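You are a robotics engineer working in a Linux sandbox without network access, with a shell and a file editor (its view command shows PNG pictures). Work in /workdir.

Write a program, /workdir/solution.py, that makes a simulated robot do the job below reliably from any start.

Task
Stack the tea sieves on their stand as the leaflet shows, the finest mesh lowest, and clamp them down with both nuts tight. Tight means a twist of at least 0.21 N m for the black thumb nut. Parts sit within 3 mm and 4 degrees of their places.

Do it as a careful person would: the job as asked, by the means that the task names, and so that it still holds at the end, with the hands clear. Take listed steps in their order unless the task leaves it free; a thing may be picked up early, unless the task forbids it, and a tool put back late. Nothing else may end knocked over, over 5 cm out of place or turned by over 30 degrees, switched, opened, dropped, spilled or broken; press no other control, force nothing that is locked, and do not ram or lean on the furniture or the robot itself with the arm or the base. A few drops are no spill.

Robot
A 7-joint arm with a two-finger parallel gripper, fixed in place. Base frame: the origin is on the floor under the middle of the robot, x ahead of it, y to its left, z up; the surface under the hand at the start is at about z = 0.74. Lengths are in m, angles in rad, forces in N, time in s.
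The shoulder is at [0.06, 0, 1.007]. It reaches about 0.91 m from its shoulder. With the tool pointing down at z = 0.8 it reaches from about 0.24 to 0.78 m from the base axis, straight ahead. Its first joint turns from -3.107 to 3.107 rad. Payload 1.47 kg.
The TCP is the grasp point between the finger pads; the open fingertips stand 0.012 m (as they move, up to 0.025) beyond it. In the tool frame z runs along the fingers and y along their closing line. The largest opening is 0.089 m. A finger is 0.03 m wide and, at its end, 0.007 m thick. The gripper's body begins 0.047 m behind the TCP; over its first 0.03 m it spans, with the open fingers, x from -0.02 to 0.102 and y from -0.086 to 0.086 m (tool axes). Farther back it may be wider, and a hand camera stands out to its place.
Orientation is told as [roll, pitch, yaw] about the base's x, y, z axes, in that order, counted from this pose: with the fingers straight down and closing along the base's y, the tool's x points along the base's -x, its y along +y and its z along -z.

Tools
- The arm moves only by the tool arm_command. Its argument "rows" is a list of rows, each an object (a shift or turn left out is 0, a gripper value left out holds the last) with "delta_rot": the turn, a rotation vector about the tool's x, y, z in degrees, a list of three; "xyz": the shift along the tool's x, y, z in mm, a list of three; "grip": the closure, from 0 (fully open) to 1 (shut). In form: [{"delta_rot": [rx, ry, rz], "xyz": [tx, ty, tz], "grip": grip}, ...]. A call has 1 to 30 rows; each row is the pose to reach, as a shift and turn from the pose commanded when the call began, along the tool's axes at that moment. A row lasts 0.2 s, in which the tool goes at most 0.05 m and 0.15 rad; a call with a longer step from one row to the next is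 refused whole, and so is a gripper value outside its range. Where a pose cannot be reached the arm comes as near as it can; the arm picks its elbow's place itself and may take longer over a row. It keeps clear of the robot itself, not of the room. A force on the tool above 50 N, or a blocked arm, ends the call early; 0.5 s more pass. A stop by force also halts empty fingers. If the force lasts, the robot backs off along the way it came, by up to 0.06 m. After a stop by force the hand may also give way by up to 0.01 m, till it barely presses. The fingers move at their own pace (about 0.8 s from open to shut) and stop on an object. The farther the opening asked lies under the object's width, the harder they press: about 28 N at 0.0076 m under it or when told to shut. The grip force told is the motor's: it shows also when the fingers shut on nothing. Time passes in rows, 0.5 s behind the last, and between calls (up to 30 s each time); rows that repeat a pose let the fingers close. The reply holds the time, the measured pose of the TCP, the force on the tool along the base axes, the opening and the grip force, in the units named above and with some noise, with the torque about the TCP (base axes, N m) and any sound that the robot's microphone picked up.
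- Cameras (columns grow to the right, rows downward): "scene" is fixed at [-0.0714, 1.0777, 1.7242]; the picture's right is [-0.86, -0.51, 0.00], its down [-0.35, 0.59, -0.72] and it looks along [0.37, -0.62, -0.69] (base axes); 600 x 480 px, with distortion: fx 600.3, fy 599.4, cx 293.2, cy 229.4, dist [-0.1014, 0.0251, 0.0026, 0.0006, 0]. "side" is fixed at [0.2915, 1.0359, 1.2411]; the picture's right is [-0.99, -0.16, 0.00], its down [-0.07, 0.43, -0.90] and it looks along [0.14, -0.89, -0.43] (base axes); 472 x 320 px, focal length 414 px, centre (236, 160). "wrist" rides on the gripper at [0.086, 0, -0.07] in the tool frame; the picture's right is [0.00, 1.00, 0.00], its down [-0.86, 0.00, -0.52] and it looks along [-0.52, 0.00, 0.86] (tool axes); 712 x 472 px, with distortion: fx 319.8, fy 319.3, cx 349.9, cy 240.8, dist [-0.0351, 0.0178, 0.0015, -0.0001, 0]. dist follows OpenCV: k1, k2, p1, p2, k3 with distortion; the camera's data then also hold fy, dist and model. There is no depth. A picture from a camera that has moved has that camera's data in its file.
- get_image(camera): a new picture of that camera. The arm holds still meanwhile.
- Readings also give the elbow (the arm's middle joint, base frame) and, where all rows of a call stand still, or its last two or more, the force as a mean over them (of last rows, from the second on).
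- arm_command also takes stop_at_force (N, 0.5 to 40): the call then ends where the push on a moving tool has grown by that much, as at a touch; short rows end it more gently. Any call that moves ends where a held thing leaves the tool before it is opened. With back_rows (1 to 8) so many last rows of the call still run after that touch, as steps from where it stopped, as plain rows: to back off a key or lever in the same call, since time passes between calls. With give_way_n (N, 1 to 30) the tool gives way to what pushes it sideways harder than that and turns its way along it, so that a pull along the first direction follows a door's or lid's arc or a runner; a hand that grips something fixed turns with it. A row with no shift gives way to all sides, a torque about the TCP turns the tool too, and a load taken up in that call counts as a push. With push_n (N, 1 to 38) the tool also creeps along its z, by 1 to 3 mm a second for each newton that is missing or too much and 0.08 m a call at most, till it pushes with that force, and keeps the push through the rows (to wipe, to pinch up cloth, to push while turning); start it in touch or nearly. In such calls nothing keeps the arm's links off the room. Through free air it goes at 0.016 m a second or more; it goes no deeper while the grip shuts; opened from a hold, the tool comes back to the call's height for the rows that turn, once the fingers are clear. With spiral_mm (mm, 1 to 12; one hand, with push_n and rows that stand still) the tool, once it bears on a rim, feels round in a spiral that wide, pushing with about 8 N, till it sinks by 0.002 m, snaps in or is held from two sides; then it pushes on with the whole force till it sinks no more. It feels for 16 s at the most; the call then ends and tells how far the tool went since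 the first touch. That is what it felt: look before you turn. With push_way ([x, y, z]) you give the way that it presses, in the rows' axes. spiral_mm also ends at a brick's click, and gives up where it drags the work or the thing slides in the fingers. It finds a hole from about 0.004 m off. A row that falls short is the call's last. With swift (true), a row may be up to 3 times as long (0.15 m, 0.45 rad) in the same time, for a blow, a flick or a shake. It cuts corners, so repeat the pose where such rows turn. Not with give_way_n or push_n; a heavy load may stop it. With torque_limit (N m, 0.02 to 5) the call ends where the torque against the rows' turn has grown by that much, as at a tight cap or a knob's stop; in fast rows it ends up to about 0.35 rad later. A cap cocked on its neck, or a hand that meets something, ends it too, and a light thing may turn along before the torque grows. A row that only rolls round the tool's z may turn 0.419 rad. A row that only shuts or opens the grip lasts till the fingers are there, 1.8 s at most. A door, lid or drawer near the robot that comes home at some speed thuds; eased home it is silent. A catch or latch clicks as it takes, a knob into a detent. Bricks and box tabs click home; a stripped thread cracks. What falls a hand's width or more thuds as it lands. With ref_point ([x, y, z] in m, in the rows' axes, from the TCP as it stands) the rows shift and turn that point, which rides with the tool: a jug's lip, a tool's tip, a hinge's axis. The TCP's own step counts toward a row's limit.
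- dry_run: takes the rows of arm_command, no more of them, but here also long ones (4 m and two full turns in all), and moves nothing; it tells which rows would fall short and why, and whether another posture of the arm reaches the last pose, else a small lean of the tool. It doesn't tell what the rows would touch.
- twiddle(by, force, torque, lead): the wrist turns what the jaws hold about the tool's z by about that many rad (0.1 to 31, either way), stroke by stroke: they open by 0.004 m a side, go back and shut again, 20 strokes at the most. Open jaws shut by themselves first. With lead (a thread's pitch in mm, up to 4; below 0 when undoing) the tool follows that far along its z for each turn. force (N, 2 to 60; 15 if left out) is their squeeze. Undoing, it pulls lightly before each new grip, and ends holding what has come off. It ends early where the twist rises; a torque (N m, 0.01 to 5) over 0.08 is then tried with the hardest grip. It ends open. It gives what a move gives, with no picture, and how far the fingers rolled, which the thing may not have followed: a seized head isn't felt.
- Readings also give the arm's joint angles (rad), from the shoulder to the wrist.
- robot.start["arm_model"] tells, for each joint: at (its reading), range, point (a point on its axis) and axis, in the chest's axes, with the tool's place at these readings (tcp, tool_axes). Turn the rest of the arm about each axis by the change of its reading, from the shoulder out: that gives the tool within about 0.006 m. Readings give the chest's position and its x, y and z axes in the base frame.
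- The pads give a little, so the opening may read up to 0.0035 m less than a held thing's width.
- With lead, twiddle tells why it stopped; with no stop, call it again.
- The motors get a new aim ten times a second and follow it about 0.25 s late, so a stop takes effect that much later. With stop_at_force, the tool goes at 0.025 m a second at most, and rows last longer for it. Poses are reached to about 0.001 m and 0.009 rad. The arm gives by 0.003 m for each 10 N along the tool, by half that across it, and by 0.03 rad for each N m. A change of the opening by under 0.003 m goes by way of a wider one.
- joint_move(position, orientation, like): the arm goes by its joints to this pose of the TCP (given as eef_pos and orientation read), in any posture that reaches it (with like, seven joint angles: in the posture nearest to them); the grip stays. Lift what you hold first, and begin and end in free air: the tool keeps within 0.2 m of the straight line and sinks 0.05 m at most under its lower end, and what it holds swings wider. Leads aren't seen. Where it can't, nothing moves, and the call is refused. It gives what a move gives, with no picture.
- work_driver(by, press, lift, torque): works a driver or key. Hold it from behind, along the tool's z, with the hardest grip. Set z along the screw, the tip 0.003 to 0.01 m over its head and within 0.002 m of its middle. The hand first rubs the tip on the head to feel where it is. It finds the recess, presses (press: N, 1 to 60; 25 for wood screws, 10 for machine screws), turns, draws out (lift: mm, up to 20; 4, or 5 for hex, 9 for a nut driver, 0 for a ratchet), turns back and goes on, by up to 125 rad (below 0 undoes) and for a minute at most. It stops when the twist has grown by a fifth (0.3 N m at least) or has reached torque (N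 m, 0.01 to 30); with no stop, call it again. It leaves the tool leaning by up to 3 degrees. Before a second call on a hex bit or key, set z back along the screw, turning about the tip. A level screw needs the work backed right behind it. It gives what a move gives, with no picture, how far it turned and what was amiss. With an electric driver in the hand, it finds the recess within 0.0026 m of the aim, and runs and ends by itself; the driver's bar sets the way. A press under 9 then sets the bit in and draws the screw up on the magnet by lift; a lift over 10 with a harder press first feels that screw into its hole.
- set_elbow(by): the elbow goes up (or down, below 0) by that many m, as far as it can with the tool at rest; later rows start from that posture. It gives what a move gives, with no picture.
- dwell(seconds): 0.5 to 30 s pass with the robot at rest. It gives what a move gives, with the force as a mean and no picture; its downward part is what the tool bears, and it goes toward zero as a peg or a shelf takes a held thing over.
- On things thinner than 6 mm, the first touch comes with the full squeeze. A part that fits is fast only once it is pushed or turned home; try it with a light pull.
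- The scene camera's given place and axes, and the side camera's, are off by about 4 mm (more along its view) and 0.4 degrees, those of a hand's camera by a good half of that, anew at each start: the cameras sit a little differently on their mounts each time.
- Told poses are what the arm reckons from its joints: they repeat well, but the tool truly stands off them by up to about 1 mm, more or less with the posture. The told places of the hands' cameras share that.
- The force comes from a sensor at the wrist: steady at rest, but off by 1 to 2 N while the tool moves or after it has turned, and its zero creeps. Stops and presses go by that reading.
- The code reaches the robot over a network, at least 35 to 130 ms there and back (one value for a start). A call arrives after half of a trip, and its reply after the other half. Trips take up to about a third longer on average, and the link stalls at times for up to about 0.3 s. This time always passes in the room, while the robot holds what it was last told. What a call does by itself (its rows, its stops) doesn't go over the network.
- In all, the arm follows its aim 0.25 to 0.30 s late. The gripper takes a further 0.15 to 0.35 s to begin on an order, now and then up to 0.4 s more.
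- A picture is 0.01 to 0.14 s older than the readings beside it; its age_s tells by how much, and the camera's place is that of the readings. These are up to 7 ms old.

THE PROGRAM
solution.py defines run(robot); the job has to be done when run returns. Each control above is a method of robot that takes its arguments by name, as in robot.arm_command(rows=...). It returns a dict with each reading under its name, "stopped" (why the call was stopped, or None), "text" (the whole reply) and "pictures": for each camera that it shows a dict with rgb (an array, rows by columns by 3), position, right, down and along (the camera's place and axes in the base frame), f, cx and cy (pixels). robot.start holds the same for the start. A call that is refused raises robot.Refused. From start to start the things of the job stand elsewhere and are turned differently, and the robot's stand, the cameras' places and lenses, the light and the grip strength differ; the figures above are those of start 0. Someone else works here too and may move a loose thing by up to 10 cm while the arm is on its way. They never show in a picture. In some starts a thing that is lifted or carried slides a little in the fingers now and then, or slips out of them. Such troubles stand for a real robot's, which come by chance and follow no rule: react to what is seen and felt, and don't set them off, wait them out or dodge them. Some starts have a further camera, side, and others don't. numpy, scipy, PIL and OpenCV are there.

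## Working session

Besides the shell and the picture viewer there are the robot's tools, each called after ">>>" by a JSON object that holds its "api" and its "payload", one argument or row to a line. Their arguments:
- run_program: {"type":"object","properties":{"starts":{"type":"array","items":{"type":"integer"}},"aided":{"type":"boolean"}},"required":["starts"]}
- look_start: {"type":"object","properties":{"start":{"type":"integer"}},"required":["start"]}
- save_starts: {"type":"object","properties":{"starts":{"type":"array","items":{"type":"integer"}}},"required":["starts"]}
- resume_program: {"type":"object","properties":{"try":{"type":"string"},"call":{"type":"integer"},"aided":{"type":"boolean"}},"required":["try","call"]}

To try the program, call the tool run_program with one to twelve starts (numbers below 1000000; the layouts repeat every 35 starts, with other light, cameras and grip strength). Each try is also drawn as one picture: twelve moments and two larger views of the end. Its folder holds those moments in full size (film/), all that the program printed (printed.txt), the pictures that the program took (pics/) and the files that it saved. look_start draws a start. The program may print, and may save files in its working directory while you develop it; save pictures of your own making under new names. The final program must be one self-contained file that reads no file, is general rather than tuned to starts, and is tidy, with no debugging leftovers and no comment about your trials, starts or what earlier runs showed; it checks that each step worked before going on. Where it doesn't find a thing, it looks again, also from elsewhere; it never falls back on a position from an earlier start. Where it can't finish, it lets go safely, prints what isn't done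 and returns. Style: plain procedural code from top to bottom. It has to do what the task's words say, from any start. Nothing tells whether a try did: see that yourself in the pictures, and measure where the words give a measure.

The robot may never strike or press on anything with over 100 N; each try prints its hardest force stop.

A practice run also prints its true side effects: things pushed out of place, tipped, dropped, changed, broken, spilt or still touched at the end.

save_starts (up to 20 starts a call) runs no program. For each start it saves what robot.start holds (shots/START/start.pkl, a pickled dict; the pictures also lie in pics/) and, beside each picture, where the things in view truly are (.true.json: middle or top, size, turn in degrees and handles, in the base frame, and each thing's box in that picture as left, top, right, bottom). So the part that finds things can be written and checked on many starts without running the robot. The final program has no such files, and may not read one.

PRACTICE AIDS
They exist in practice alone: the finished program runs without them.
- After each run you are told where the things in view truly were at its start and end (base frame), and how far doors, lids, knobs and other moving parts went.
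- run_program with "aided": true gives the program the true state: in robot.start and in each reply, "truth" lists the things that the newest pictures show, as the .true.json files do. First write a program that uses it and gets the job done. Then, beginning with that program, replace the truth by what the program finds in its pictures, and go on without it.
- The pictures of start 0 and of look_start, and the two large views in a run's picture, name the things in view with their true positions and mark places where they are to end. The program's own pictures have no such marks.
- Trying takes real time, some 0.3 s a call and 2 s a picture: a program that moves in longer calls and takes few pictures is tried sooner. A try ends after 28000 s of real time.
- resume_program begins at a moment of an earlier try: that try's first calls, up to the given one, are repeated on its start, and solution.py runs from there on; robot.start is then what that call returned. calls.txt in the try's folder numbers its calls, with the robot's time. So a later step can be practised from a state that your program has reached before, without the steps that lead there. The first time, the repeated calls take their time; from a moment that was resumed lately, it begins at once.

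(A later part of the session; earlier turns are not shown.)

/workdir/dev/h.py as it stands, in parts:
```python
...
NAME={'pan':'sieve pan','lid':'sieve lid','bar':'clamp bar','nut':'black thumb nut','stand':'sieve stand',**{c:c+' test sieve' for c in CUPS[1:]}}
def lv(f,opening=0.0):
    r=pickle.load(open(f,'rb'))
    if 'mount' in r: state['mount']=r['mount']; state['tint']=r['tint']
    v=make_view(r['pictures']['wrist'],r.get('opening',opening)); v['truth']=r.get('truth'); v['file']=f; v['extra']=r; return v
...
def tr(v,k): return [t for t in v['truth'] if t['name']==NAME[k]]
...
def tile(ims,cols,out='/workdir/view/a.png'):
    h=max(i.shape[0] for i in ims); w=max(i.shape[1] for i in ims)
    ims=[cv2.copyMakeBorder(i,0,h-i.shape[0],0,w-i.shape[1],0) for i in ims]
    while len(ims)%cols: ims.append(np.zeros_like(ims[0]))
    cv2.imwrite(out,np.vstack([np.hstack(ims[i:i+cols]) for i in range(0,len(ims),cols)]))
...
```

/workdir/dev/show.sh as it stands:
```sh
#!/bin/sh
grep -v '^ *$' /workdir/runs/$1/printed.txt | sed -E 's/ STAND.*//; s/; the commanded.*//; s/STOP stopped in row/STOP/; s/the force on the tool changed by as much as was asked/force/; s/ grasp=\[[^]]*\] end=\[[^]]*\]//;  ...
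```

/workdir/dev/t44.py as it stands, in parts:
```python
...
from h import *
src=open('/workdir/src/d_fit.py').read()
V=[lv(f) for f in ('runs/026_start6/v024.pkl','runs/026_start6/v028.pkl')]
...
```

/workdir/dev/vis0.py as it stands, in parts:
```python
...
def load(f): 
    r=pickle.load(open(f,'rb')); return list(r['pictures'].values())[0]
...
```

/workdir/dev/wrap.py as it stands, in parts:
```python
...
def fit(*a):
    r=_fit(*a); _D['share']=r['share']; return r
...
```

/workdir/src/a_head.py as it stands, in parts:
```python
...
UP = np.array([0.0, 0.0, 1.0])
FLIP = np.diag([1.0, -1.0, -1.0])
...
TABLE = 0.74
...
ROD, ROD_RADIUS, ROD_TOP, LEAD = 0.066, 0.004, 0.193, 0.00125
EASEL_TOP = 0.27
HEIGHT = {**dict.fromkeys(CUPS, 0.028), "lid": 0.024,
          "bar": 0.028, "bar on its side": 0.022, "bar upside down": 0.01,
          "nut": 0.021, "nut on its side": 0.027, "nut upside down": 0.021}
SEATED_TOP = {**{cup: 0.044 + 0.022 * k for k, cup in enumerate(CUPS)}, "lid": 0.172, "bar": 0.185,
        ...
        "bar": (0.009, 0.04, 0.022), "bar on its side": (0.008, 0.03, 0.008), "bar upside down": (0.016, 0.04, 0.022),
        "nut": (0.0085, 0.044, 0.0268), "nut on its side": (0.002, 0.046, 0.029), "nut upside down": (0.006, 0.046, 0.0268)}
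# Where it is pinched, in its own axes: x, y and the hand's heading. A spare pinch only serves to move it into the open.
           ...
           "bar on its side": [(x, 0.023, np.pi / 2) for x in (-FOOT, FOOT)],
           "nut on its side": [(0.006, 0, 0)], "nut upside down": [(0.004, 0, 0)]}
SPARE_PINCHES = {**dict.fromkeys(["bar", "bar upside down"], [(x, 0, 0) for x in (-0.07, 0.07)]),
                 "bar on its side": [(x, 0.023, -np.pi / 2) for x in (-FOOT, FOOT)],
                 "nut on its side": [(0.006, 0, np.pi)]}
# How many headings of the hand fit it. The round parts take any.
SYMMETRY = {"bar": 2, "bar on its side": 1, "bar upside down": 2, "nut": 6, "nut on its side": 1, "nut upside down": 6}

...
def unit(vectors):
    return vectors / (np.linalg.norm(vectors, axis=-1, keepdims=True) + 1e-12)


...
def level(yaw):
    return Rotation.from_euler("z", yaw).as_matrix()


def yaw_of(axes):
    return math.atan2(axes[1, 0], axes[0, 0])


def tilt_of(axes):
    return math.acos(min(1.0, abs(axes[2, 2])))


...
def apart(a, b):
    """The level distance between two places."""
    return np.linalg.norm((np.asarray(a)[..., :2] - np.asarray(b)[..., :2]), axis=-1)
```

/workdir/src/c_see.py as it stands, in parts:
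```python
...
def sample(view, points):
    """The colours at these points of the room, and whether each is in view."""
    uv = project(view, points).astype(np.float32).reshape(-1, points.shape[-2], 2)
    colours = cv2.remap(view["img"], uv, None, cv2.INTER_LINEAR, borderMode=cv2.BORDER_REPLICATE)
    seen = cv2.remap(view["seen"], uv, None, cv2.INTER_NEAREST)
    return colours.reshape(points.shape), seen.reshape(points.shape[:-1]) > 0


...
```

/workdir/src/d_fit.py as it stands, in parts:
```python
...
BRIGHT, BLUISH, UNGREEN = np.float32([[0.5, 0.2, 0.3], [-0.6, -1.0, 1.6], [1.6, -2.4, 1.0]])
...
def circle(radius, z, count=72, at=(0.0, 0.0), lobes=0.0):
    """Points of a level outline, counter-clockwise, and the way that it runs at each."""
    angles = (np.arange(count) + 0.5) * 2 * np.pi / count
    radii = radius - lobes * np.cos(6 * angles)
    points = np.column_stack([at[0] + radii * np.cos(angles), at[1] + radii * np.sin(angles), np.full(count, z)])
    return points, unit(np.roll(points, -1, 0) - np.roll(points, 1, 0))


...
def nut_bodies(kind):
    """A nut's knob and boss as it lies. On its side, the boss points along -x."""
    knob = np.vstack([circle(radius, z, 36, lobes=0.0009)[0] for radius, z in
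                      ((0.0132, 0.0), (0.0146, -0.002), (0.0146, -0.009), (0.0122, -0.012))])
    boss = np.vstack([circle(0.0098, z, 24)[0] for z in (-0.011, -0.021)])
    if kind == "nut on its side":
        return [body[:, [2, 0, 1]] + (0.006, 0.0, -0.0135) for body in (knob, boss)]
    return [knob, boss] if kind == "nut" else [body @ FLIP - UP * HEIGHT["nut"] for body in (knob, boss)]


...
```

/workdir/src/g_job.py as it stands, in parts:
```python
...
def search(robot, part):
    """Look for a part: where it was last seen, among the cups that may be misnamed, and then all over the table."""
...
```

View /workdir/view/a.png

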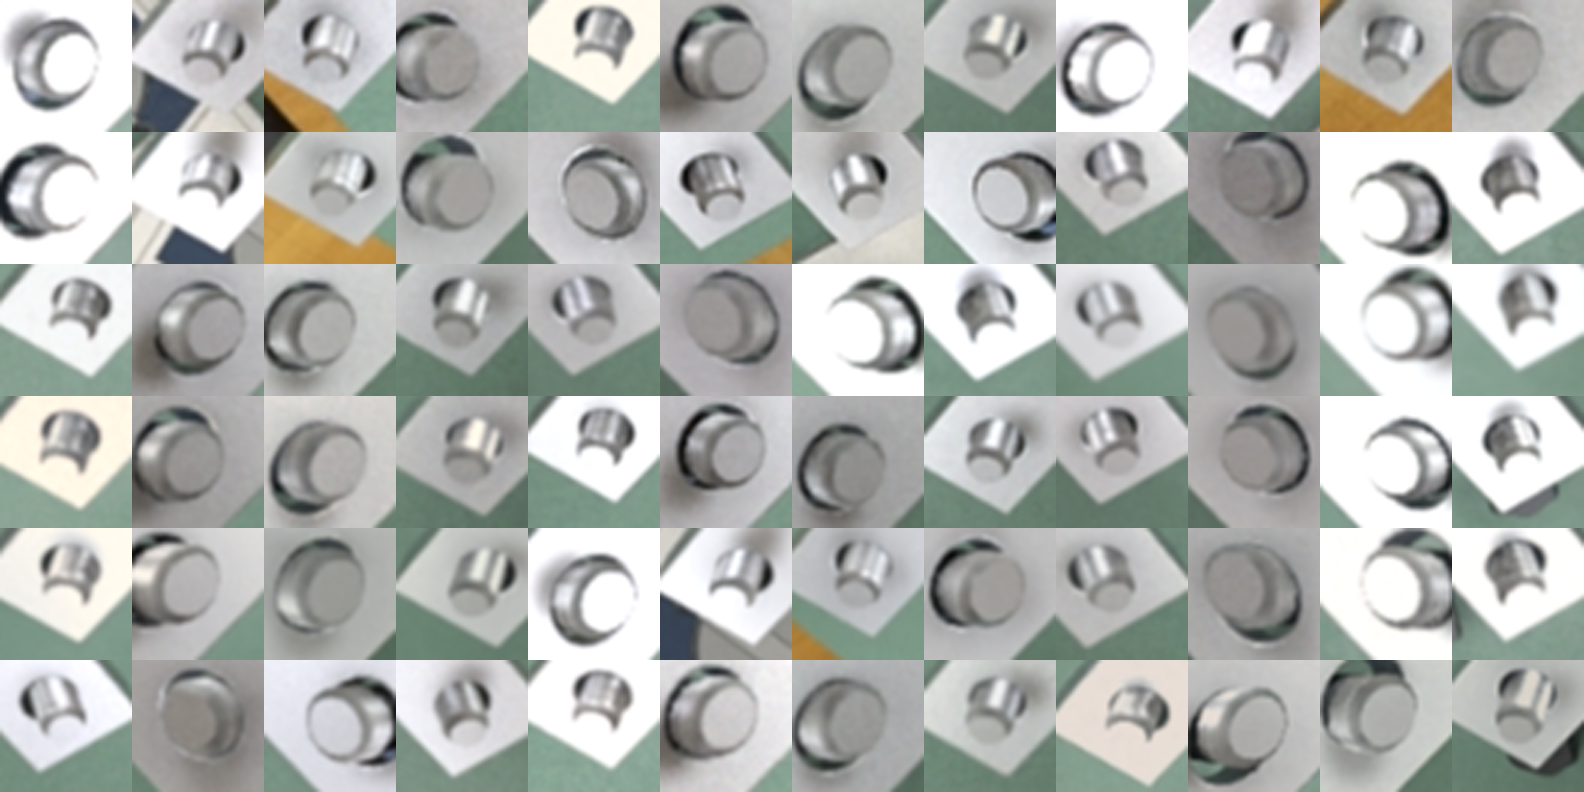

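```bash
cd /workdir/dev; cat > t54.py <<'E'
from h import *
import re, h
G=h.__dict__; old=G['outlines']
MODE=[0]
def outl(kind,eye):
    if kind!='rod': return old(kind,eye)
    m=MODE[0]; toward=unit(eye*(1,1,0))
    def arc(r,z,lim,n=40):
        p,w=circle(r,z,n); k=unit(p*(1,1,0))@toward>lim; return p[k],w[k]
    sides=[(BRIGHT,-1,(side*ROD_RADIUS*unit(np.cross(eye,UP))-UP*np.linspace(0.001,0.004,5)[:,None],np.tile(-side*UP,(5,1)))) for side in(-1,1)]
    if m==0: return [(BRIGHT,1,arc(0.0031,0,-0.35))]
    if m==1: return [(BRIGHT,1,arc(0.0031,0,-0.35))]+sides
    if m==2: return [(-BRIGHT,0,arc(0.0036,-0.0005,-0.35))]
    if m==3: return [(BRIGHT,1,arc(0.0029,0,-0.35)),(-BRIGHT,0,arc(0.0035,-0.0005,-0.35))]+sides
    if m==4: return [(BRIGHT,1,arc(0.0029,0,-0.35))]+sides
G['outlines']=outl
def data():
  for d in sorted(glob.glob('../runs/029_start*')+glob.glob('../runs/032_start*')):
    L=open(d+'/printed.txt').read().split('\n')
    i=[k for k,l in enumerate(L) if '> screw_on' in l]
    if not i: continue
    ns=[re.search(r'#(\d+) image',x) for x in L[i[0]:]]; ns=[int(m[1]) for m in ns if m][:2]
    vs=[lv(f'{d}/v{n:03d}.pkl') for n in ns]
    S=tr(vs[0],'stand')[0]; c=np.array([*S['centre'][:2],0.933])
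    for s in(-1,1):
        r=c+s*ROD*level(np.radians(S['yaw']))[:,0]
        yield d,sorted(vs,key=lambda v:apart(v['position'],r)),r
if __name__=='__main__':
  D=list(data()); rng=np.random.default_rng(1)
  for m in range(5):
    MODE[0]=m; rows=[]; ims=[]
    for d,(near,far),r in D:
        R=level(math.atan2(*(far['position']-r)[1::-1]))
        fs=[[fit([v],dict(kind='rod',place=r+rng.normal(size=3)*(0.0008,0.0008,0),axes=level(0)),(0.001,0.001,0,0,0,0)) for k in range(3)] for v in(near,far)]
        P=np.array([[(f['place']-r)@R*1000 for f in x] for x in fs])[...,:2]
        rows.append([*P[0,0],*P[1,0],*(P[1,0]-P[0,0]),np.ptp(P[0],axis=0).max(),np.ptp(P[1],axis=0).max(),fs[0][0]['share'],fs[1][0]['share']])
    rows=np.array(rows); print(m,'near xy, far xy, diff xy, scatter near far, share'); print(np.round(np.median(rows,0),2),np.round(rows.std(0),2)); print('  unstable',(rows[:,6]>0.4).sum(),(rows[:,7]>0.4).sum(),'min share',rows[:,8:].min(0))
E
python t54.py
```

```text
0 near xy, far xy, diff xy, scatter near far, share
[-0.2  -0.18 -1.11  0.06 -0.81  0.05  0.06  0.15  0.9   0.8 ] [0.63 1.73 1.65 0.69 1.59 1.63 1.43 2.12 0.1  0.13]
  unstable 11 5 min share [0.6257 0.44  ]
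1 near xy, far xy, diff xy, scatter near far, share
[-0.15  0.13 -1.15  0.1  -0.86  0.07  0.07  0.08  0.77  0.86] [0.59 1.66 1.18 0.77 1.21 1.56 1.32 1.68 0.11 0.1 ]
  unstable 9 3 min share [0.5    0.4286]
2 near xy, far xy, diff xy, scatter near far, share
[ 0.16 -0.44 -0.91  0.1  -1.    0.31  0.11  0.13  0.84  0.92] [0.75 2.15 0.66 0.69 0.73 2.13 1.48 0.95 0.07 0.07]
  unstable 12 1 min share [0.6667 0.76  ]
3 near xy, far xy, diff xy, scatter near far, share
[-0.02 -0.19 -0.92  0.14 -0.88  0.17  0.05  0.05  0.77  0.92] [0.62 2.09 0.68 0.75 0.59 2.04 1.45 1.35 0.1  0.07]
  unstable 9 1 min share [0.55   0.7833]
4 near xy, far xy, diff xy, scatter near far, share
[-0.11 -0.22 -0.92  0.1  -0.61  0.09  0.09  0.07  0.76  0.88] [0.62 1.67 1.26 0.77 1.17 1.66 1.41 1.42 0.12 0.1 ]
  unstable 11 2 min share [0.4857 0.5429]
```

```bash
cd /workdir; dev/show.sh 032_start29 | sed -n '/> screw_on  1/,$p' | grep -E "recognise|in_hand|make_plan|turn_over|start_nut|carry|take_back|search" | cut -c1-200 | head -70; grep -h -o -E "recognise <nut[^>]*> TRUE.*STAND" runs/0{14,15,18,19,2?,32}_start*/printed.txt | grep -v -E "^recognise <nut \[.*tilt=0\] \[.*tilt=0\] STAND" | cut -c1-220 | grep -E "tilt=[1-9][0-9]" 
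```

```text
< make_plan <plan nut pinch=[0 0 0] seat=True cost=0.45>
< recognise <nut [ 0.5685 -0.0021  0.761 ] yaw=-25.4 tilt=0.0 sh=0.93> TRUE [[0.569, -0.002, 0.75] yaw=152.0 tilt=0] [[0.484, 0.357, 0.937] yaw=22.0 tilt=0]
> carry  <plan nut pinch=[0 0 0] seat=True cost=0.45>
< carry False
> search  nut
< search <nut upside down [0.2417 0.2739 0.761 ] yaw=13.4 tilt=0.0 sh=1.00> TRUE [[0.241, 0.274, 0.75] yaw=74.0 tilt=180] [[0.484, 0.357, 0.937] yaw=22.0 tilt=0]
< make_plan <plan nut upside down pinch=[0.004 0.    0.   ] seat=False cost=0.68>
< recognise <nut upside down [0.2415 0.2749 0.761 ] yaw=16.0 tilt=0.0 sh=0.82> TRUE [[0.241, 0.274, 0.75] yaw=74.0 tilt=180] [[0.484, 0.357, 0.937] yaw=22.0 tilt=0]
> carry  <plan nut upside down pinch=[0.004 0.    0.   ] seat=False cost=0.68>
< in_hand <nut upside down [-0.004  0.     0.006] yaw=0.0 tilt=0.0 sh=-1.00> world=[0.6099 0.1078 0.8035] TRUE [[0.61, 0.107, 0.792] yaw=41.0 tilt=180] [[0.484, 0.357, 0.937] yaw=22.0 tilt=0]
> turn_over  <plan nut upside down pinch=[0.004 0.    0.   ] seat=False cost=0.68>
< turn_over None
< carry False
> search  nut
< search <nut [0.6011 0.1164 0.761 ] yaw=5.5 tilt=0.0 sh=0.80> TRUE [[0.602, 0.114, 0.753] yaw=-22.0 tilt=67] [[0.484, 0.357, 0.937] yaw=22.0 tilt=0]
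< make_plan <plan nut pinch=[0 0 0] seat=True cost=0.40>
< recognise <nut [0.6015 0.1174 0.761 ] yaw=16.4 tilt=0.0 sh=0.73> TRUE [[0.602, 0.114, 0.753] yaw=-22.0 tilt=67] [[0.484, 0.357, 0.937] yaw=22.0 tilt=0]
> carry  <plan nut pinch=[0 0 0] seat=True cost=0.40>
< in_hand <nut [0.     0.     0.0085] yaw=0.0 tilt=0.0 sh=-1.00> world=[0.2688 0.3344 0.8032] TRUE [[0.269, 0.331, 0.795] yaw=-13.0 tilt=68] [[0.484, 0.357, 0.937] yaw=22.0 tilt=0]
< carry True
> start_nut  <plan nut pinch=[0 0 0] seat=True cost=0.40>
< start_nut None
PEEK start_nut [0.439 0.406] -47.0  1,-1|  1,-2|  1,-2|  2,-2|  2,-3|  2,-2|  1,-2|  1,-1| [(0.955, -14.0), (0.937, 22.0)]
> take_back  <plan nut pinch=[0 0 0] seat=True cost=0.40>
< take_back None
> search  nut
< search <nut [0.2694 0.3332 0.761 ] yaw=1.8 tilt=0.0 sh=0.80> TRUE [[0.27, 0.332, 0.753] yaw=-13.0 tilt=67] [[0.484, 0.357, 0.937] yaw=22.0 tilt=0]
< make_plan <plan nut pinch=[0 0 0] seat=True cost=0.05>
< recognise <nut [0.2689 0.3349 0.761 ] yaw=17.7 tilt=0.0 sh=0.72> TRUE [[0.27, 0.332, 0.753] yaw=-13.0 tilt=67] [[0.484, 0.357, 0.937] yaw=22.0 tilt=0]
< make_plan <plan nut pinch=[0 0 0] seat=True cost=0.02>
< recognise <nut [0.269  0.3344 0.761 ] yaw=26.6 tilt=0.0 sh=0.72> TRUE [[0.27, 0.332, 0.753] yaw=-13.0 tilt=67] [[0.484, 0.357, 0.937] yaw=22.0 tilt=0]
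> carry  <plan nut pinch=[0 0 0] seat=True cost=0.02>
< in_hand <nut [0.     0.     0.0085] yaw=0.0 tilt=0.0 sh=-1.00> world=[0.268  0.3349 0.8031] TRUE [[0.268, 0.331, 0.795] yaw=-15.0 tilt=67] [[0.484, 0.357, 0.937] yaw=22.0 tilt=0]
< carry True
> start_nut  <plan nut pinch=[0 0 0] seat=True cost=0.02>
< start_nut None
PEEK start_nut [0.439 0.406] -47.0  1,-1|  1,-2|  1,-2|  2,-2|  2,-3|  2,-2|  1,-2|  1,-1| [(0.953, -30.0), (0.937, 22.0)]
> take_back  <plan nut pinch=[0 0 0] seat=True cost=0.02>
< take_back None
> search  nut
< search <nut [0.2677 0.3363 0.761 ] yaw=-0.1 tilt=0.0 sh=0.83> TRUE [[0.268, 0.335, 0.753] yaw=-15.0 tilt=67] [[0.484, 0.357, 0.937] yaw=22.0 tilt=0]
< make_plan <plan nut pinch=[0 0 0] seat=True cost=0.05>
< recognise <nut [0.2672 0.3384 0.761 ] yaw=12.6 tilt=0.0 sh=0.72> TRUE [[0.268, 0.335, 0.753] yaw=-15.0 tilt=67] [[0.484, 0.357, 0.937] yaw=22.0 tilt=0]
< make_plan <plan nut pinch=[0 0 0] seat=True cost=0.03>
< recognise <nut [0.2673 0.3381 0.761 ] yaw=23.9 tilt=0.0 sh=0.75> TRUE [[0.268, 0.335, 0.753] yaw=-15.0 tilt=67] [[0.484, 0.357, 0.937] yaw=22.0 tilt=0]
> carry  <plan nut pinch=[0 0 0] seat=True cost=0.03>
< in_hand <nut [0.     0.     0.0085] yaw=0.0 tilt=0.0 sh=-1.00> world=[0.2682 0.3337 0.803 ] TRUE [[0.268, 0.33, 0.795] yaw=-14.0 tilt=67] [[0.484, 0.357, 0.937] yaw=22.0 tilt=0]
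< carry True
> start_nut  <plan nut pinch=[0 0 0] seat=True cost=0.03>
< start_nut None
PEEK start_nut [0.439 0.406] -47.0  1,-1|  1,-2|  1,-2|  2,-2|  2,-3|  2,-2|  1,-2|  1,-1| [(0.954, -21.0), (0.937, 22.0)]
> take_back  <plan nut pinch=[0 0 0] seat=True cost=0.03>
< take_back None
> search  nut
< search <nut on its side [0.2618 0.344  0.767 ] yaw=110.8 tilt=0.0 sh=1.00> TRUE [[0.263, 0.34, 0.753] yaw=21.0 tilt=90] [[0.484, 0.357, 0.937] yaw=22.0 tilt=0]
< make_plan <plan nut on its side pinch=[0.006 0.    0.   ] seat=False cost=0.70>
< recognise <nut on its side [0.2616 0.3445 0.767 ] yaw=111.5 tilt=0.0 sh=0.89> TRUE [[0.263, 0.34, 0.753] yaw=21.0 tilt=90] [[0.484, 0.357, 0.937] yaw=22.0 tilt=0]
> carry  <plan nut on its side pinch=[0.006 0.    0.   ] seat=False cost=0.70>
< carry False
> search  nut
< search <nut on its side [0.5727 0.0977 0.767 ] yaw=101.6 tilt=0.0 sh=0.99> TRUE [[0.574, 0.093, 0.753] yaw=-169.0 tilt=90] [[0.484, 0.357, 0.937] yaw=22.0 tilt=0]
< make_plan <plan nut on its side pinch=[0.006 0.    0.   ] seat=False cost=0.30>
< recognise <nut on its side [0.5731 0.0978 0.767 ] yaw=101.3 tilt=0.0 sh=0.88> TRUE [[0.574, 0.093, 0.753] yaw=-169.0 tilt=90] [[0.484, 0.357, 0.937] yaw=22.0 tilt=0]
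> carry  <plan nut on its side pinch=[0.006 0.    0.   ] seat=False cost=0.30>
< in_hand <nut on its side [-0.006  0.     0.002] yaw=0.0 tilt=0.0 sh=-1.00> world=[0.6102 0.106  0.809 ] TRUE [[0.611, 0.101, 0.796] yaw=-169.0 tilt=90] [[0.484, 0.357, 0.937] yaw=22.0 tilt=0]
> turn_over  <plan nut on its side pinch=[0.006 0.    0.   ] seat=False cost=0.30>
< turn_over None
< carry False
> search  nut
< search <nut [0.6083 0.118  0.761 ] yaw=11.3 tilt=0.0 sh=1.00> TRUE [[0.609, 0.118, 0.75] yaw=-168.0 tilt=0] [[0.484, 0.357, 0.937] yaw=22.0 tilt=0]
recognise <nut upside down [ 0.3634 -0.1738  0.761 ] yaw=18.6 tilt=0.0 sh=0.85> TRUE [[0.363, -0.174, 0.75] yaw=-42.0 tilt=180] [[0.485, 0.045, 0.935] yaw=5.0 tilt=0] STAND
recognise <nut on its side [ 0.4272 -0.1681  0.767 ] yaw=44.2 tilt=0.0 sh=0.89> TRUE [[0.425, -0.171, 0.753] yaw=-46.0 tilt=90] [[0.485, 0.045, 0.935] yaw=5.0 tilt=0] STAND
recognise <nut upside down [ 0.4002 -0.4138  0.761 ] yaw=30.0 tilt=0.0 sh=0.82> TRUE [[0.565, -0.146, 0.936] yaw=-95.0 tilt=0] [[0.4, -0.413, 0.75] yaw=29.0 tilt=180] STAND
recognise <nut upside down [0.2415 0.2749 0.761 ] yaw=16.0 tilt=0.0 sh=0.82> TRUE [[0.241, 0.274, 0.75] yaw=74.0 tilt=180] [[0.484, 0.357, 0.937] yaw=22.0 tilt=0] STAND
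recognise <nut [0.6015 0.1174 0.761 ] yaw=16.4 tilt=0.0 sh=0.73> TRUE [[0.602, 0.114, 0.753] yaw=-22.0 tilt=67] [[0.484, 0.357, 0.937] yaw=22.0 tilt=0] STAND
recognise <nut [0.2689 0.3349 0.761 ] yaw=17.7 tilt=0.0 sh=0.72> TRUE [[0.27, 0.332, 0.753] yaw=-13.0 tilt=67] [[0.484, 0.357, 0.937] yaw=22.0 tilt=0] STAND
recognise <nut [0.269  0.3344 0.761 ] yaw=26.6 tilt=0.0 sh=0.72> TRUE [[0.27, 0.332, 0.753] yaw=-13.0 tilt=67] [[0.484, 0.357, 0.937] yaw=22.0 tilt=0] STAND
recognise <nut [0.2672 0.3384 0.761 ] yaw=12.6 tilt=0.0 sh=0.72> TRUE [[0.268, 0.335, 0.753] yaw=-15.0 tilt=67] [[0.484, 0.357, 0.937] yaw=22.0 tilt=0] STAND
recognise <nut [0.2673 0.3381 0.761 ] yaw=23.9 tilt=0.0 sh=0.75> TRUE [[0.268, 0.335, 0.753] yaw=-15.0 tilt=67] [[0.484, 0.357, 0.937] yaw=22.0 tilt=0] STAND
recognise <nut on its side [0.2616 0.3445 0.767 ] yaw=111.5 tilt=0.0 sh=0.89> TRUE [[0.263, 0.34, 0.753] yaw=21.0 tilt=90] [[0.484, 0.357, 0.937] yaw=22.0 tilt=0] STAND
recognise <nut on its side [0.5731 0.0978 0.767 ] yaw=101.3 tilt=0.0 sh=0.88> TRUE [[0.574, 0.093, 0.753] yaw=-169.0 tilt=90] [[0.484, 0.357, 0.937] yaw=22.0 tilt=0] STAND
recognise <nut upside down [0.3111 0.4869 0.761 ] yaw=-22.7 tilt=0.0 sh=0.82> TRUE [[0.311, 0.486, 0.75] yaw=-82.0 tilt=180] [[0.484, 0.357, 0.937] yaw=22.0 tilt=0] STAND
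recognise <nut on its side [0.6153 0.1268 0.767 ] yaw=86.2 tilt=0.0 sh=0.89> TRUE [[0.615, 0.122, 0.753] yaw=176.0 tilt=90] [[0.484, 0.357, 0.937] yaw=22.0 tilt=0] STAND
```

```bash
cd /workdir; cp -r src dev/src_032; python - <<'E'
import re
def sub(f,a,b):
    s=open(f).read(); assert s.count(a)==1,(f,a,s.count(a)); open(f,'w').write(s.replace(a,b))
sub('src/a_head.py','''"nut": 0.021, "nut on its side": 0.027, "nut upside down": 0.021}''','''"nut": 0.021, "nut on its side": 0.027, "nut aslant on its side": 0.028, "nut upside down": 0.021}''')
sub('src/a_head.py','''EASEL_TOP = 0.27
''','''EASEL_TOP = 0.27
LYING_NUTS = ["nut on its side", "nut aslant on its side"]     # on the knob's rim alone, or on the boss too
''')
sub('src/a_head.py','''"nut": (0.0085, 0.044, 0.0268), "nut on its side": (0.002, 0.046, 0.029), "nut upside down": (0.006, 0.046, 0.0268)}''','''"nut": (0.0085, 0.044, 0.0268), "nut upside down": (0.006, 0.046, 0.0268),
        **dict.fromkeys(LYING_NUTS, (0.002, 0.046, 0.029))}''')
sub('src/a_head.py','''"nut on its side": [(0.006, 0, 0)], "nut upside down"''','''**dict.fromkeys(LYING_NUTS, [(0.006, 0, 0)]), "nut upside down"''')
sub('src/a_head.py','''"nut on its side": [(0.006, 0, np.pi)]}''','''**dict.fromkeys(LYING_NUTS, [(0.006, 0, np.pi)])}''')
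sub('src/a_head.py','''SYMMETRY = {"bar": 2, "bar on its side": 1, "bar upside down": 2, "nut": 6, "nut on its side": 1, "nut upside down": 6}''','''SYMMETRY = {"bar": 2, "bar upside down": 2, "nut": 6, "nut upside down": 6, **dict.fromkeys(["bar on its side"] + LYING_NUTS, 1)}''')
sub('src/d_fit.py','''    if kind == "nut on its side":
        return [body[:, [2, 0, 1]] + (0.006, 0.0, -0.0135) for body in (knob, boss)]''','''    if kind in LYING_NUTS:
        slant = Rotation.from_euler("y", -0.4 * ("aslant" in kind))
        return [slant.apply(body[:, [2, 0, 1]] + (0.006, 0.0, 0.0)) - UP * 0.0135 for body in (knob, boss)]''')
E
cd dev; cat > t55.py <<'E'
from h import *
import re
rows=[]
for f in sorted(sum([glob.glob(f'../runs/{n}_start*/v*.pkl') for n in('020','021','022','023','024','025','026','027','028','029','030','031','032')],[])):
    r=pickle.load(open(f,'rb'))
    if 'mount' not in r or not r.get('truth'): continue
    ns=[t for t in r['truth'] if t['name']==NAME['nut'] and t['centre'][2]<0.76]
    if not ns: continue
    v=None
    for t in ns:
        c=np.array(t['centre']); cam=r['pictures']['wrist']['position']
        if apart(c,cam)>0.2 or (t.get('tilt',0)<5 and np.linalg.norm(c-cam)>0.22 and hash(f)%6): continue
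        v=v or lv(f)
        if sample(v,c+circle(0.018,0.005,24)[0])[1].mean()<0.9: continue
        sight=c+UP*0.01-cam; out={}
        for kind,yaws in[('nut upside down',[0]),('nut',[0]),*[(k,np.arange(8)*np.pi/4) for k in LYING_NUTS]]:
            p=c+UP*0.01+sight*(TABLE+HEIGHT[kind]-c[2]-0.01)/sight[2]
            fs=[fit([v],dict(kind=kind,place=p,axes=level(y+0.3)),(0.005,0.005,0,0,0,0.4)) for y in yaws]
            out[kind]=max(fs,key=lambda x:x['share'])
        rows.append((t.get('tilt',0),np.linalg.norm(c-cam),*[x['share'] for x in out.values()]))
        if rows[-1][0]>5 or rows[-1][3]<max(rows[-1][4:])+0.03 or rows[-1][3]<0.85: print(f[8:],'%3d %.2f | U %.2f up %.2f side %.2f slant %.2f'%rows[-1],[round(np.degrees(yaw_of(out[k]['axes']))) for k in LYING_NUTS],t['yaw'])
rows=np.array(rows); u=rows[rows[:,0]<5]; print(len(u),np.percentile(u[:,2:],[0,5,50,95,100],axis=0))
E
time python t55.py
```

```text
020_start0/v005.pkl 180 0.35 | U 1.00 up 1.00 side 0.59 slant 0.75 [137, -27] -42.0
020_start0/v006.pkl 180 0.35 | U 1.00 up 1.00 side 0.57 slant 0.75 [-99, -27] -42.0
020_start0/v010.pkl 180 0.16 | U 0.85 up 0.68 side 0.53 slant 0.52 [-110, 90] -42.0
020_start0/v023.pkl   0 0.17 | U 0.21 up 0.78 side 0.62 slant 0.68 [-132, 125] 18.0
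020_start0/v036.pkl  90 0.16 | U 0.24 up 0.50 side 0.67 slant 0.51 [-116, 61] -26.0
028_start0/v086.pkl 180 0.16 | U 0.86 up 0.68 side 0.57 slant 0.52 [-107, 32] -42.0
028_start0/v119.pkl  90 0.46 | U 0.35 up 0.57 side 0.99 slant 0.73 [44, 37] -46.0
028_start0/v126.pkl  90 0.17 | U 0.29 up 0.60 side 0.89 slant 0.71 [44, 43] -46.0
029_start16/v166.pkl   0 0.17 | U 0.24 up 0.79 side 0.51 slant 0.54 [75, 76] 103.0
029_start17/v063.pkl   0 0.19 | U 0.24 up 0.84 side 0.62 slant 0.59 [-132, 68] -165.0
029_start18/v105.pkl   0 0.19 | U 0.32 up 0.84 side 0.61 slant 0.70 [152, -32] 67.0
029_start20/v227.pkl   0 0.17 | U 0.17 up 0.76 side 0.45 slant 0.54 [-171, 29] -125.0
029_start24/v025.pkl   0 0.19 | U 0.22 up 0.50 side 0.55 slant 0.51 [155, 54] -59.0
029_start24/v195.pkl   0 0.16 | U 0.18 up 0.82 side 0.52 slant 0.65 [87, 151] -59.0
029_start26/v025.pkl   0 0.20 | U 0.24 up 0.60 side 0.43 slant 0.46 [166, 28] 160.0
032_start27/v045.pkl   0 0.17 | U 0.18 up 0.78 side 0.48 slant 0.56 [-126, 50] -158.0
032_start27/v050.pkl   0 0.19 | U 0.17 up 0.83 side 0.63 slant 0.74 [-71, 12] -158.0
032_start27/v130.pkl   0 0.16 | U 0.19 up 0.76 side 0.50 slant 0.62 [45, 47] -158.0
032_start27/v147.pkl   0 0.16 | U 0.19 up 0.77 side 0.54 slant 0.56 [45, 40] -158.0
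032_start27/v169.pkl   0 0.19 | U 0.26 up 0.65 side 0.54 slant 0.43 [61, 21] -158.0
032_start27/v174.pkl   0 0.16 | U 0.19 up 0.77 side 0.54 slant 0.59 [46, 48] -158.0
032_start28/v168.pkl   0 0.47 | U 0.43 up 0.68 side 0.62 slant 0.84 [-161, -98] -71.0
032_start28/v340.pkl 180 0.45 | U 1.00 up 1.00 side 0.62 slant 0.79 [-94, -22] 29.0
032_start28/v342.pkl 180 0.47 | U 0.92 up 0.97 side 0.61 slant 0.86 [75, -120] 29.0
032_start28/v345.pkl 180 0.16 | U 0.83 up 0.80 side 0.48 slant 0.55 [163, 158] 29.0
032_start29/v305.pkl 180 0.42 | U 1.00 up 1.00 side 0.62 slant 0.83 [-104, 108] 74.0
032_start29/v308.pkl 180 0.16 | U 0.82 up 0.70 side 0.45 slant 0.49 [-51, -174] 74.0
032_start29/v321.pkl  67 0.41 | U 0.44 up 0.83 side 0.60 slant 1.00 [102, 102] -22.0
032_start29/v324.pkl  67 0.16 | U 0.22 up 0.75 side 0.57 slant 0.89 [-54, 100] -22.0
032_start29/v369.pkl  67 0.41 | U 0.44 up 0.82 side 0.64 slant 1.00 [107, 110] -13.0
032_start29/v372.pkl  67 0.16 | U 0.22 up 0.70 side 0.56 slant 0.91 [113, 111] -13.0
032_start29/v380.pkl  67 0.16 | U 0.21 up 0.70 side 0.57 slant 0.93 [-44, 109] -13.0
032_start29/v425.pkl  67 0.41 | U 0.42 up 0.80 side 0.64 slant 1.00 [105, 108] -15.0
032_start29/v428.pkl  67 0.16 | U 0.24 up 0.73 side 0.55 slant 0.89 [110, 109] -15.0
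032_start29/v436.pkl  67 0.16 | U 0.24 up 0.75 side 0.53 slant 0.90 [-52, 108] -15.0
032_start29/v481.pkl  90 0.41 | U 0.35 up 0.48 side 1.00 slant 0.62 [111, -16] 21.0
032_start29/v484.pkl  90 0.17 | U 0.29 up 0.58 side 0.89 slant 0.71 [112, 110] 21.0
032_start29/v495.pkl  90 0.41 | U 0.35 up 0.68 side 0.99 slant 0.72 [102, 99] -169.0
032_start29/v498.pkl  90 0.17 | U 0.28 up 0.60 side 0.89 slant 0.72 [101, 102] -169.0
032_start29/v527.pkl 180 0.41 | U 1.00 up 1.00 side 0.62 slant 0.72 [160, -67] -82.0
032_start29/v530.pkl 180 0.16 | U 0.82 up 0.65 side 0.46 slant 0.57 [-67, -155] -82.0
032_start29/v544.pkl  90 0.41 | U 0.38 up 0.77 side 1.00 slant 0.68 [86, 13] 176.0
032_start29/v547.pkl  90 0.17 | U 0.26 up 0.54 side 0.89 slant 0.71 [86, 88] 176.0
032_start30/v197.pkl   0 0.21 | U 0.19 up 0.83 side 0.49 slant 0.61 [-26, -32] 18.0
032_start34/v052.pkl   0 0.20 | U 0.21 up 0.49 side 0.49 slant 0.64 [-151, 10] -7.0
94 [[0.1528 0.4928 0.4198 0.4265]
 [0.1667 0.7344 0.4805 0.5359]
 [0.2361 0.9257 0.5526 0.6479]
 [0.5    1.     0.6725 0.8341]
 [0.5556 1.     0.7067 0.8611]]
real	0m46.400s
user	1m23.835s
sys	0m2.046s
```

```bash
cd /workdir/dev; cat > t56.py <<'E'
from h import *
import re
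for d in sorted(sum([glob.glob(f'../runs/{n}_start*') for n in ('029','032')],[])):
    L=open(d+'/printed.txt').read().split('\n')
    for i,l in enumerate(L):
        if '< in_hand <nut [' not in l: continue
        f=f"{d}/v{int(re.search(r'#([0-9]+) image',L[i-1])[1]):03d}.pkl"
        v=lv(f); pl,ax=v['tool']; n=min(tr(v,'nut'),key=lambda t:np.linalg.norm(t['centre']-pl))
        held=dict(kind='nut',place=pl+ax@(0,0,0.0085),axes=ax@FLIP)
        out=''
        for sp in((0.0015,0.0003,0.0005,0,0,0),(0.0015,0.0005,0.002,0,0,0),(0.0015,0.0005,0.001,0,0.03,0)):
            a=fit([v],held,sp); out+=f" | {np.round((a['place']-pl)@ax*1000,1)} t={np.degrees(tilt_of(a['axes'])):.1f} sh={a['share']:.2f}"
        print(f[8:],n.get('tilt'),np.round((n['centre']-pl)@ax*1000,1),out)
E
python t56.py
```

```text
029_start16/v171.pkl 0 [-0.3  0.7 18.3]  | [-0.7  0.   8.5] t=0.2 sh=1.00 | [-0.6  0.   8.4] t=0.2 sh=1.00 | [-0.6  0.   8.4] t=0.2 sh=1.00
029_start16/v218.pkl 0 [ 0.   0.9 19. ]  | [-0.5 -0.   8.4] t=0.2 sh=1.00 | [-0.3 -0.   8.2] t=0.2 sh=1.00 | [-0.4 -0.   8.3] t=0.2 sh=1.00
029_start17/v222.pkl 0 [ 0.7 -0.1 18.3]  | [-0.2  0.   8.5] t=0.3 sh=1.00 | [-0.1  0.1  8.4] t=0.3 sh=1.00 | [-0.1  0.1  8.4] t=0.3 sh=1.00
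029_start17/v269.pkl 0 [ 0.5 -0.2 19.1]  | [-0.1  0.   8.5] t=0.3 sh=1.00 | [-0.1  0.   8.5] t=0.3 sh=1.00 | [-0.1  0.   8.5] t=0.4 sh=1.00
029_start18/v186.pkl 1 [-1.3 -0.  18.5]  | [-1.3  0.   8.2] t=0.2 sh=0.96 | [-0.9  0.   7.6] t=0.2 sh=0.96 | [-1.   0.1  7.9] t=0.3 sh=0.96
029_start18/v233.pkl 0 [ 0.7 -0.6 19.4]  | [0.3 0.  8.5] t=0.3 sh=0.96 | [0.4 0.1 8.5] t=0.3 sh=0.96 | [0.3 0.1 8.5] t=0.3 sh=0.96
029_start19/v257.pkl 1 [ 1.8 -0.4 19.4]  | [ 1.3 -0.1  8.8] t=0.2 sh=1.00 | [ 0.8 -0.2  9.3] t=0.2 sh=1.00 | [ 0.9 -0.2  9.1] t=0.6 sh=1.00
029_start19/v304.pkl 0 [ 0.9  0.5 19.3]  | [ 0.5 -0.1  8.4] t=0.2 sh=1.00 | [ 0.6 -0.1  8.3] t=0.2 sh=1.00 | [ 0.5 -0.1  8.4] t=0.2 sh=1.00
029_start20/v177.pkl 0 [ 0.9 -0.6 18.1]  | [-0.4 -0.2  8.2] t=0.2 sh=0.89 | [ 0.2 -0.2  7.6] t=0.2 sh=0.96 | [ 0.  -0.2  7.9] t=0.6 sh=0.96
029_start20/v232.pkl 0 [ 0.3 -0.7 18.8]  | [-0.4 -0.1  8.4] t=0.2 sh=0.93 | [-0.2 -0.2  8.2] t=0.2 sh=0.96 | [-0.2 -0.2  8.3] t=0.6 sh=0.96
029_start21/v189.pkl 1 [ 1.4  0.5 19.1]  | [0.7 0.1 8.5] t=0.2 sh=0.96 | [0.6 0.2 8.6] t=0.2 sh=1.00 | [0.6 0.2 8.5] t=0.4 sh=1.00
029_start21/v236.pkl 0 [ 2.1  1.  19.1]  | [1.  0.1 8.6] t=0.2 sh=0.96 | [0.9 0.1 8.7] t=0.2 sh=0.96 | [0.9 0.1 8.6] t=0.5 sh=0.96
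029_start22/v186.pkl 0 [ 0.3  0.6 18.8]  | [-0.6  0.   8.3] t=0.2 sh=1.00 | [-0.4  0.   8.1] t=0.2 sh=1.00 | [-0.4  0.   8.2] t=0.3 sh=1.00
029_start22/v234.pkl 0 [ 2.4  0.4 19. ]  | [1.1 0.  8.6] t=0.2 sh=1.00 | [1.  0.  8.7] t=0.2 sh=1.00 | [0.9 0.  8.6] t=0.5 sh=1.00
029_start24/v200.pkl 0 [ 1.8 -0.1 18.3]  | [-0.3  0.   8.2] t=0.3 sh=1.00 | [ 0.  -0.   7.8] t=0.3 sh=1.00 | [-0.1 -0.   8. ] t=0.3 sh=1.00
029_start24/v247.pkl 1 [ 0.9  0.2 18.4]  | [-0.8  0.   8.3] t=0.3 sh=1.00 | [-0.5  0.   8. ] t=0.3 sh=1.00 | [-0.6  0.   8.1] t=0.3 sh=1.00
029_start25/v171.pkl 0 [ 0.2 -1.  19.4]  | [-0.2 -0.   8.4] t=0.3 sh=0.96 | [-0.1 -0.   8.2] t=0.3 sh=0.96 | [-0.2 -0.   8.3] t=0.3 sh=0.96
029_start25/v223.pkl 1 [ 0.1 -1.8 19.1]  | [-0.3 -0.   8.4] t=0.2 sh=0.96 | [-0.1 -0.   8.2] t=0.2 sh=0.96 | [-0.2 -0.1  8.2] t=0.2 sh=0.96
029_start26/v201.pkl 1 [ 0.3 -0.3 19. ]  | [-0.2 -0.1  8.5] t=0.3 sh=1.00 | [-0.2 -0.1  8.4] t=0.3 sh=1.00 | [-0.2 -0.1  8.4] t=0.3 sh=1.00
029_start26/v248.pkl 0 [ 0.4 -0.6 19.3]  | [-0.1 -0.   8.6] t=0.2 sh=1.00 | [-0.3 -0.1  8.7] t=0.2 sh=1.00 | [-0.2 -0.1  8.7] t=0.2 sh=1.00
032_start27/v197.pkl 1 [ 1.3  0.2 19.3]  | [0.7 0.  8.6] t=0.3 sh=1.00 | [0.6 0.  8.6] t=0.3 sh=1.00 | [0.6 0.  8.6] t=0.5 sh=1.00
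032_start27/v246.pkl 1 [ 1.4  0.6 18.3]  | [-0.6  0.   8.4] t=0.2 sh=1.00 | [-0.5  0.1  8.3] t=0.2 sh=1.00 | [-0.5  0.1  8.4] t=0.3 sh=1.00
032_start28/v276.pkl 1 [ 1.7  0.4 19.9]  | [0.5 0.  8.6] t=0.2 sh=1.00 | [0.4 0.  8.8] t=0.2 sh=1.00 | [0.4 0.  8.7] t=0.2 sh=1.00
032_start28/v367.pkl 0 [ 0.7 -0.  18.5]  | [-0.1 -0.   8.5] t=0.3 sh=1.00 | [-0.1 -0.   8.4] t=0.3 sh=1.00 | [-0.1 -0.   8.5] t=0.3 sh=1.00
032_start29/v250.pkl 0 [-0.  -1.1 19. ]  | [-0.3 -0.1  8.6] t=0.3 sh=0.92 | [-0.5 -0.2  8.8] t=0.3 sh=0.92 | [-0.4 -0.1  8.7] t=0.4 sh=0.92
032_start29/v329.pkl 68 [-2.  -2.7 16.7]  | [-1.  -0.1  8.2] t=0.2 sh=0.59 | [ 0.1 -0.1  7.1] t=0.2 sh=0.56 | [-0.4 -0.2  7.7] t=0.3 sh=0.56
032_start29/v385.pkl 67 [-2.3 -3.2 16.6]  | [-1.3 -0.1  8.1] t=0.3 sh=0.55 | [ 0.2 -0.   6.5] t=0.3 sh=0.58 | [-0.6 -0.2  7.5] t=0.3 sh=0.53
032_start29/v441.pkl 67 [-2.  -3.2 16.5]  | [-0.8 -0.1  8.2] t=0.2 sh=0.56 | [ 0.4 -0.1  7.1] t=0.2 sh=0.58 | [-0.1 -0.2  7.8] t=0.2 sh=0.56
032_start29/v520.pkl 1 [ 0.6 -0.6 18.8]  | [-0.1 -0.1  8.5] t=0.2 sh=0.92 | [-0.1 -0.2  8.6] t=0.2 sh=1.00 | [-0.1 -0.2  8.6] t=0.3 sh=1.00
032_start29/v568.pkl 0 [-0.2 -0.8 19.5]  | [-0.5 -0.1  8.4] t=0.2 sh=0.92 | [-0.5 -0.2  8.4] t=0.2 sh=0.92 | [-0.4 -0.2  8.4] t=0.5 sh=0.96
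032_start30/v202.pkl 1 [-0.3  0.8 19.6]  | [-0.5  0.1  8.6] t=0.2 sh=0.96 | [-0.6  0.2  8.7] t=0.2 sh=1.00 | [-0.5  0.2  8.6] t=0.2 sh=1.00
032_start30/v251.pkl 0 [ 0.4 -0.1 19.9]  | [-0.1  0.1  8.5] t=0.3 sh=0.96 | [-0.2  0.2  8.6] t=0.3 sh=0.96 | [-0.2  0.2  8.6] t=0.3 sh=0.96
032_start31/v230.pkl 0 [ 0.5 -1.1 19.3]  | [-0.3 -0.1  8.3] t=0.2 sh=0.96 | [-0.2 -0.1  8.2] t=0.2 sh=0.96 | [-0.2 -0.2  8.2] t=0.2 sh=0.96
032_start31/v280.pkl 0 [ 0.1 -1.2 19.7]  | [-0.6 -0.1  8.4] t=0.4 sh=0.96 | [-0.5 -0.1  8.3] t=0.4 sh=0.96 | [-0.5 -0.1  8.3] t=0.4 sh=0.96
032_start32/v206.pkl 0 [ 1.3 -1.  18.8]  | [-0.1 -0.   8.4] t=0.2 sh=0.96 | [0.  0.  8.3] t=0.2 sh=0.96 | [-0.   0.   8.3] t=0.2 sh=0.96
032_start32/v256.pkl 0 [ 0.3 -0.3 18.5]  | [-0.9 -0.   8.3] t=0.2 sh=0.96 | [-0.6  0.   8. ] t=0.2 sh=0.96 | [-0.7 -0.   8.2] t=0.2 sh=0.96
032_start33/v188.pkl 0 [ 0.2  0.  19.4]  | [ 0.1 -0.   8.6] t=0.3 sh=1.00 | [-0.1 -0.1  8.8] t=0.3 sh=1.00 | [-0.  -0.1  8.8] t=0.3 sh=1.00
032_start33/v237.pkl 0 [ 0.2 -0.3 18.7]  | [-0.3 -0.   8.6] t=0.2 sh=1.00 | [-0.4 -0.1  8.6] t=0.2 sh=1.00 | [-0.4 -0.1  8.6] t=0.3 sh=1.00
032_start34/v192.pkl 0 [ 0.7  0.5 20. ]  | [ 0.5 -0.1  8.5] t=0.2 sh=0.96 | [ 0.5 -0.2  8.5] t=0.2 sh=0.96 | [ 0.5 -0.2  8.5] t=0.2 sh=0.96
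032_start34/v241.pkl 1 [-0.6  0.6 19.5]  | [-0.2 -0.1  8.3] t=0.2 sh=0.96 | [-0.  -0.2  8.2] t=0.2 sh=0.96 | [-0.1 -0.2  8.2] t=0.2 sh=0.96
```

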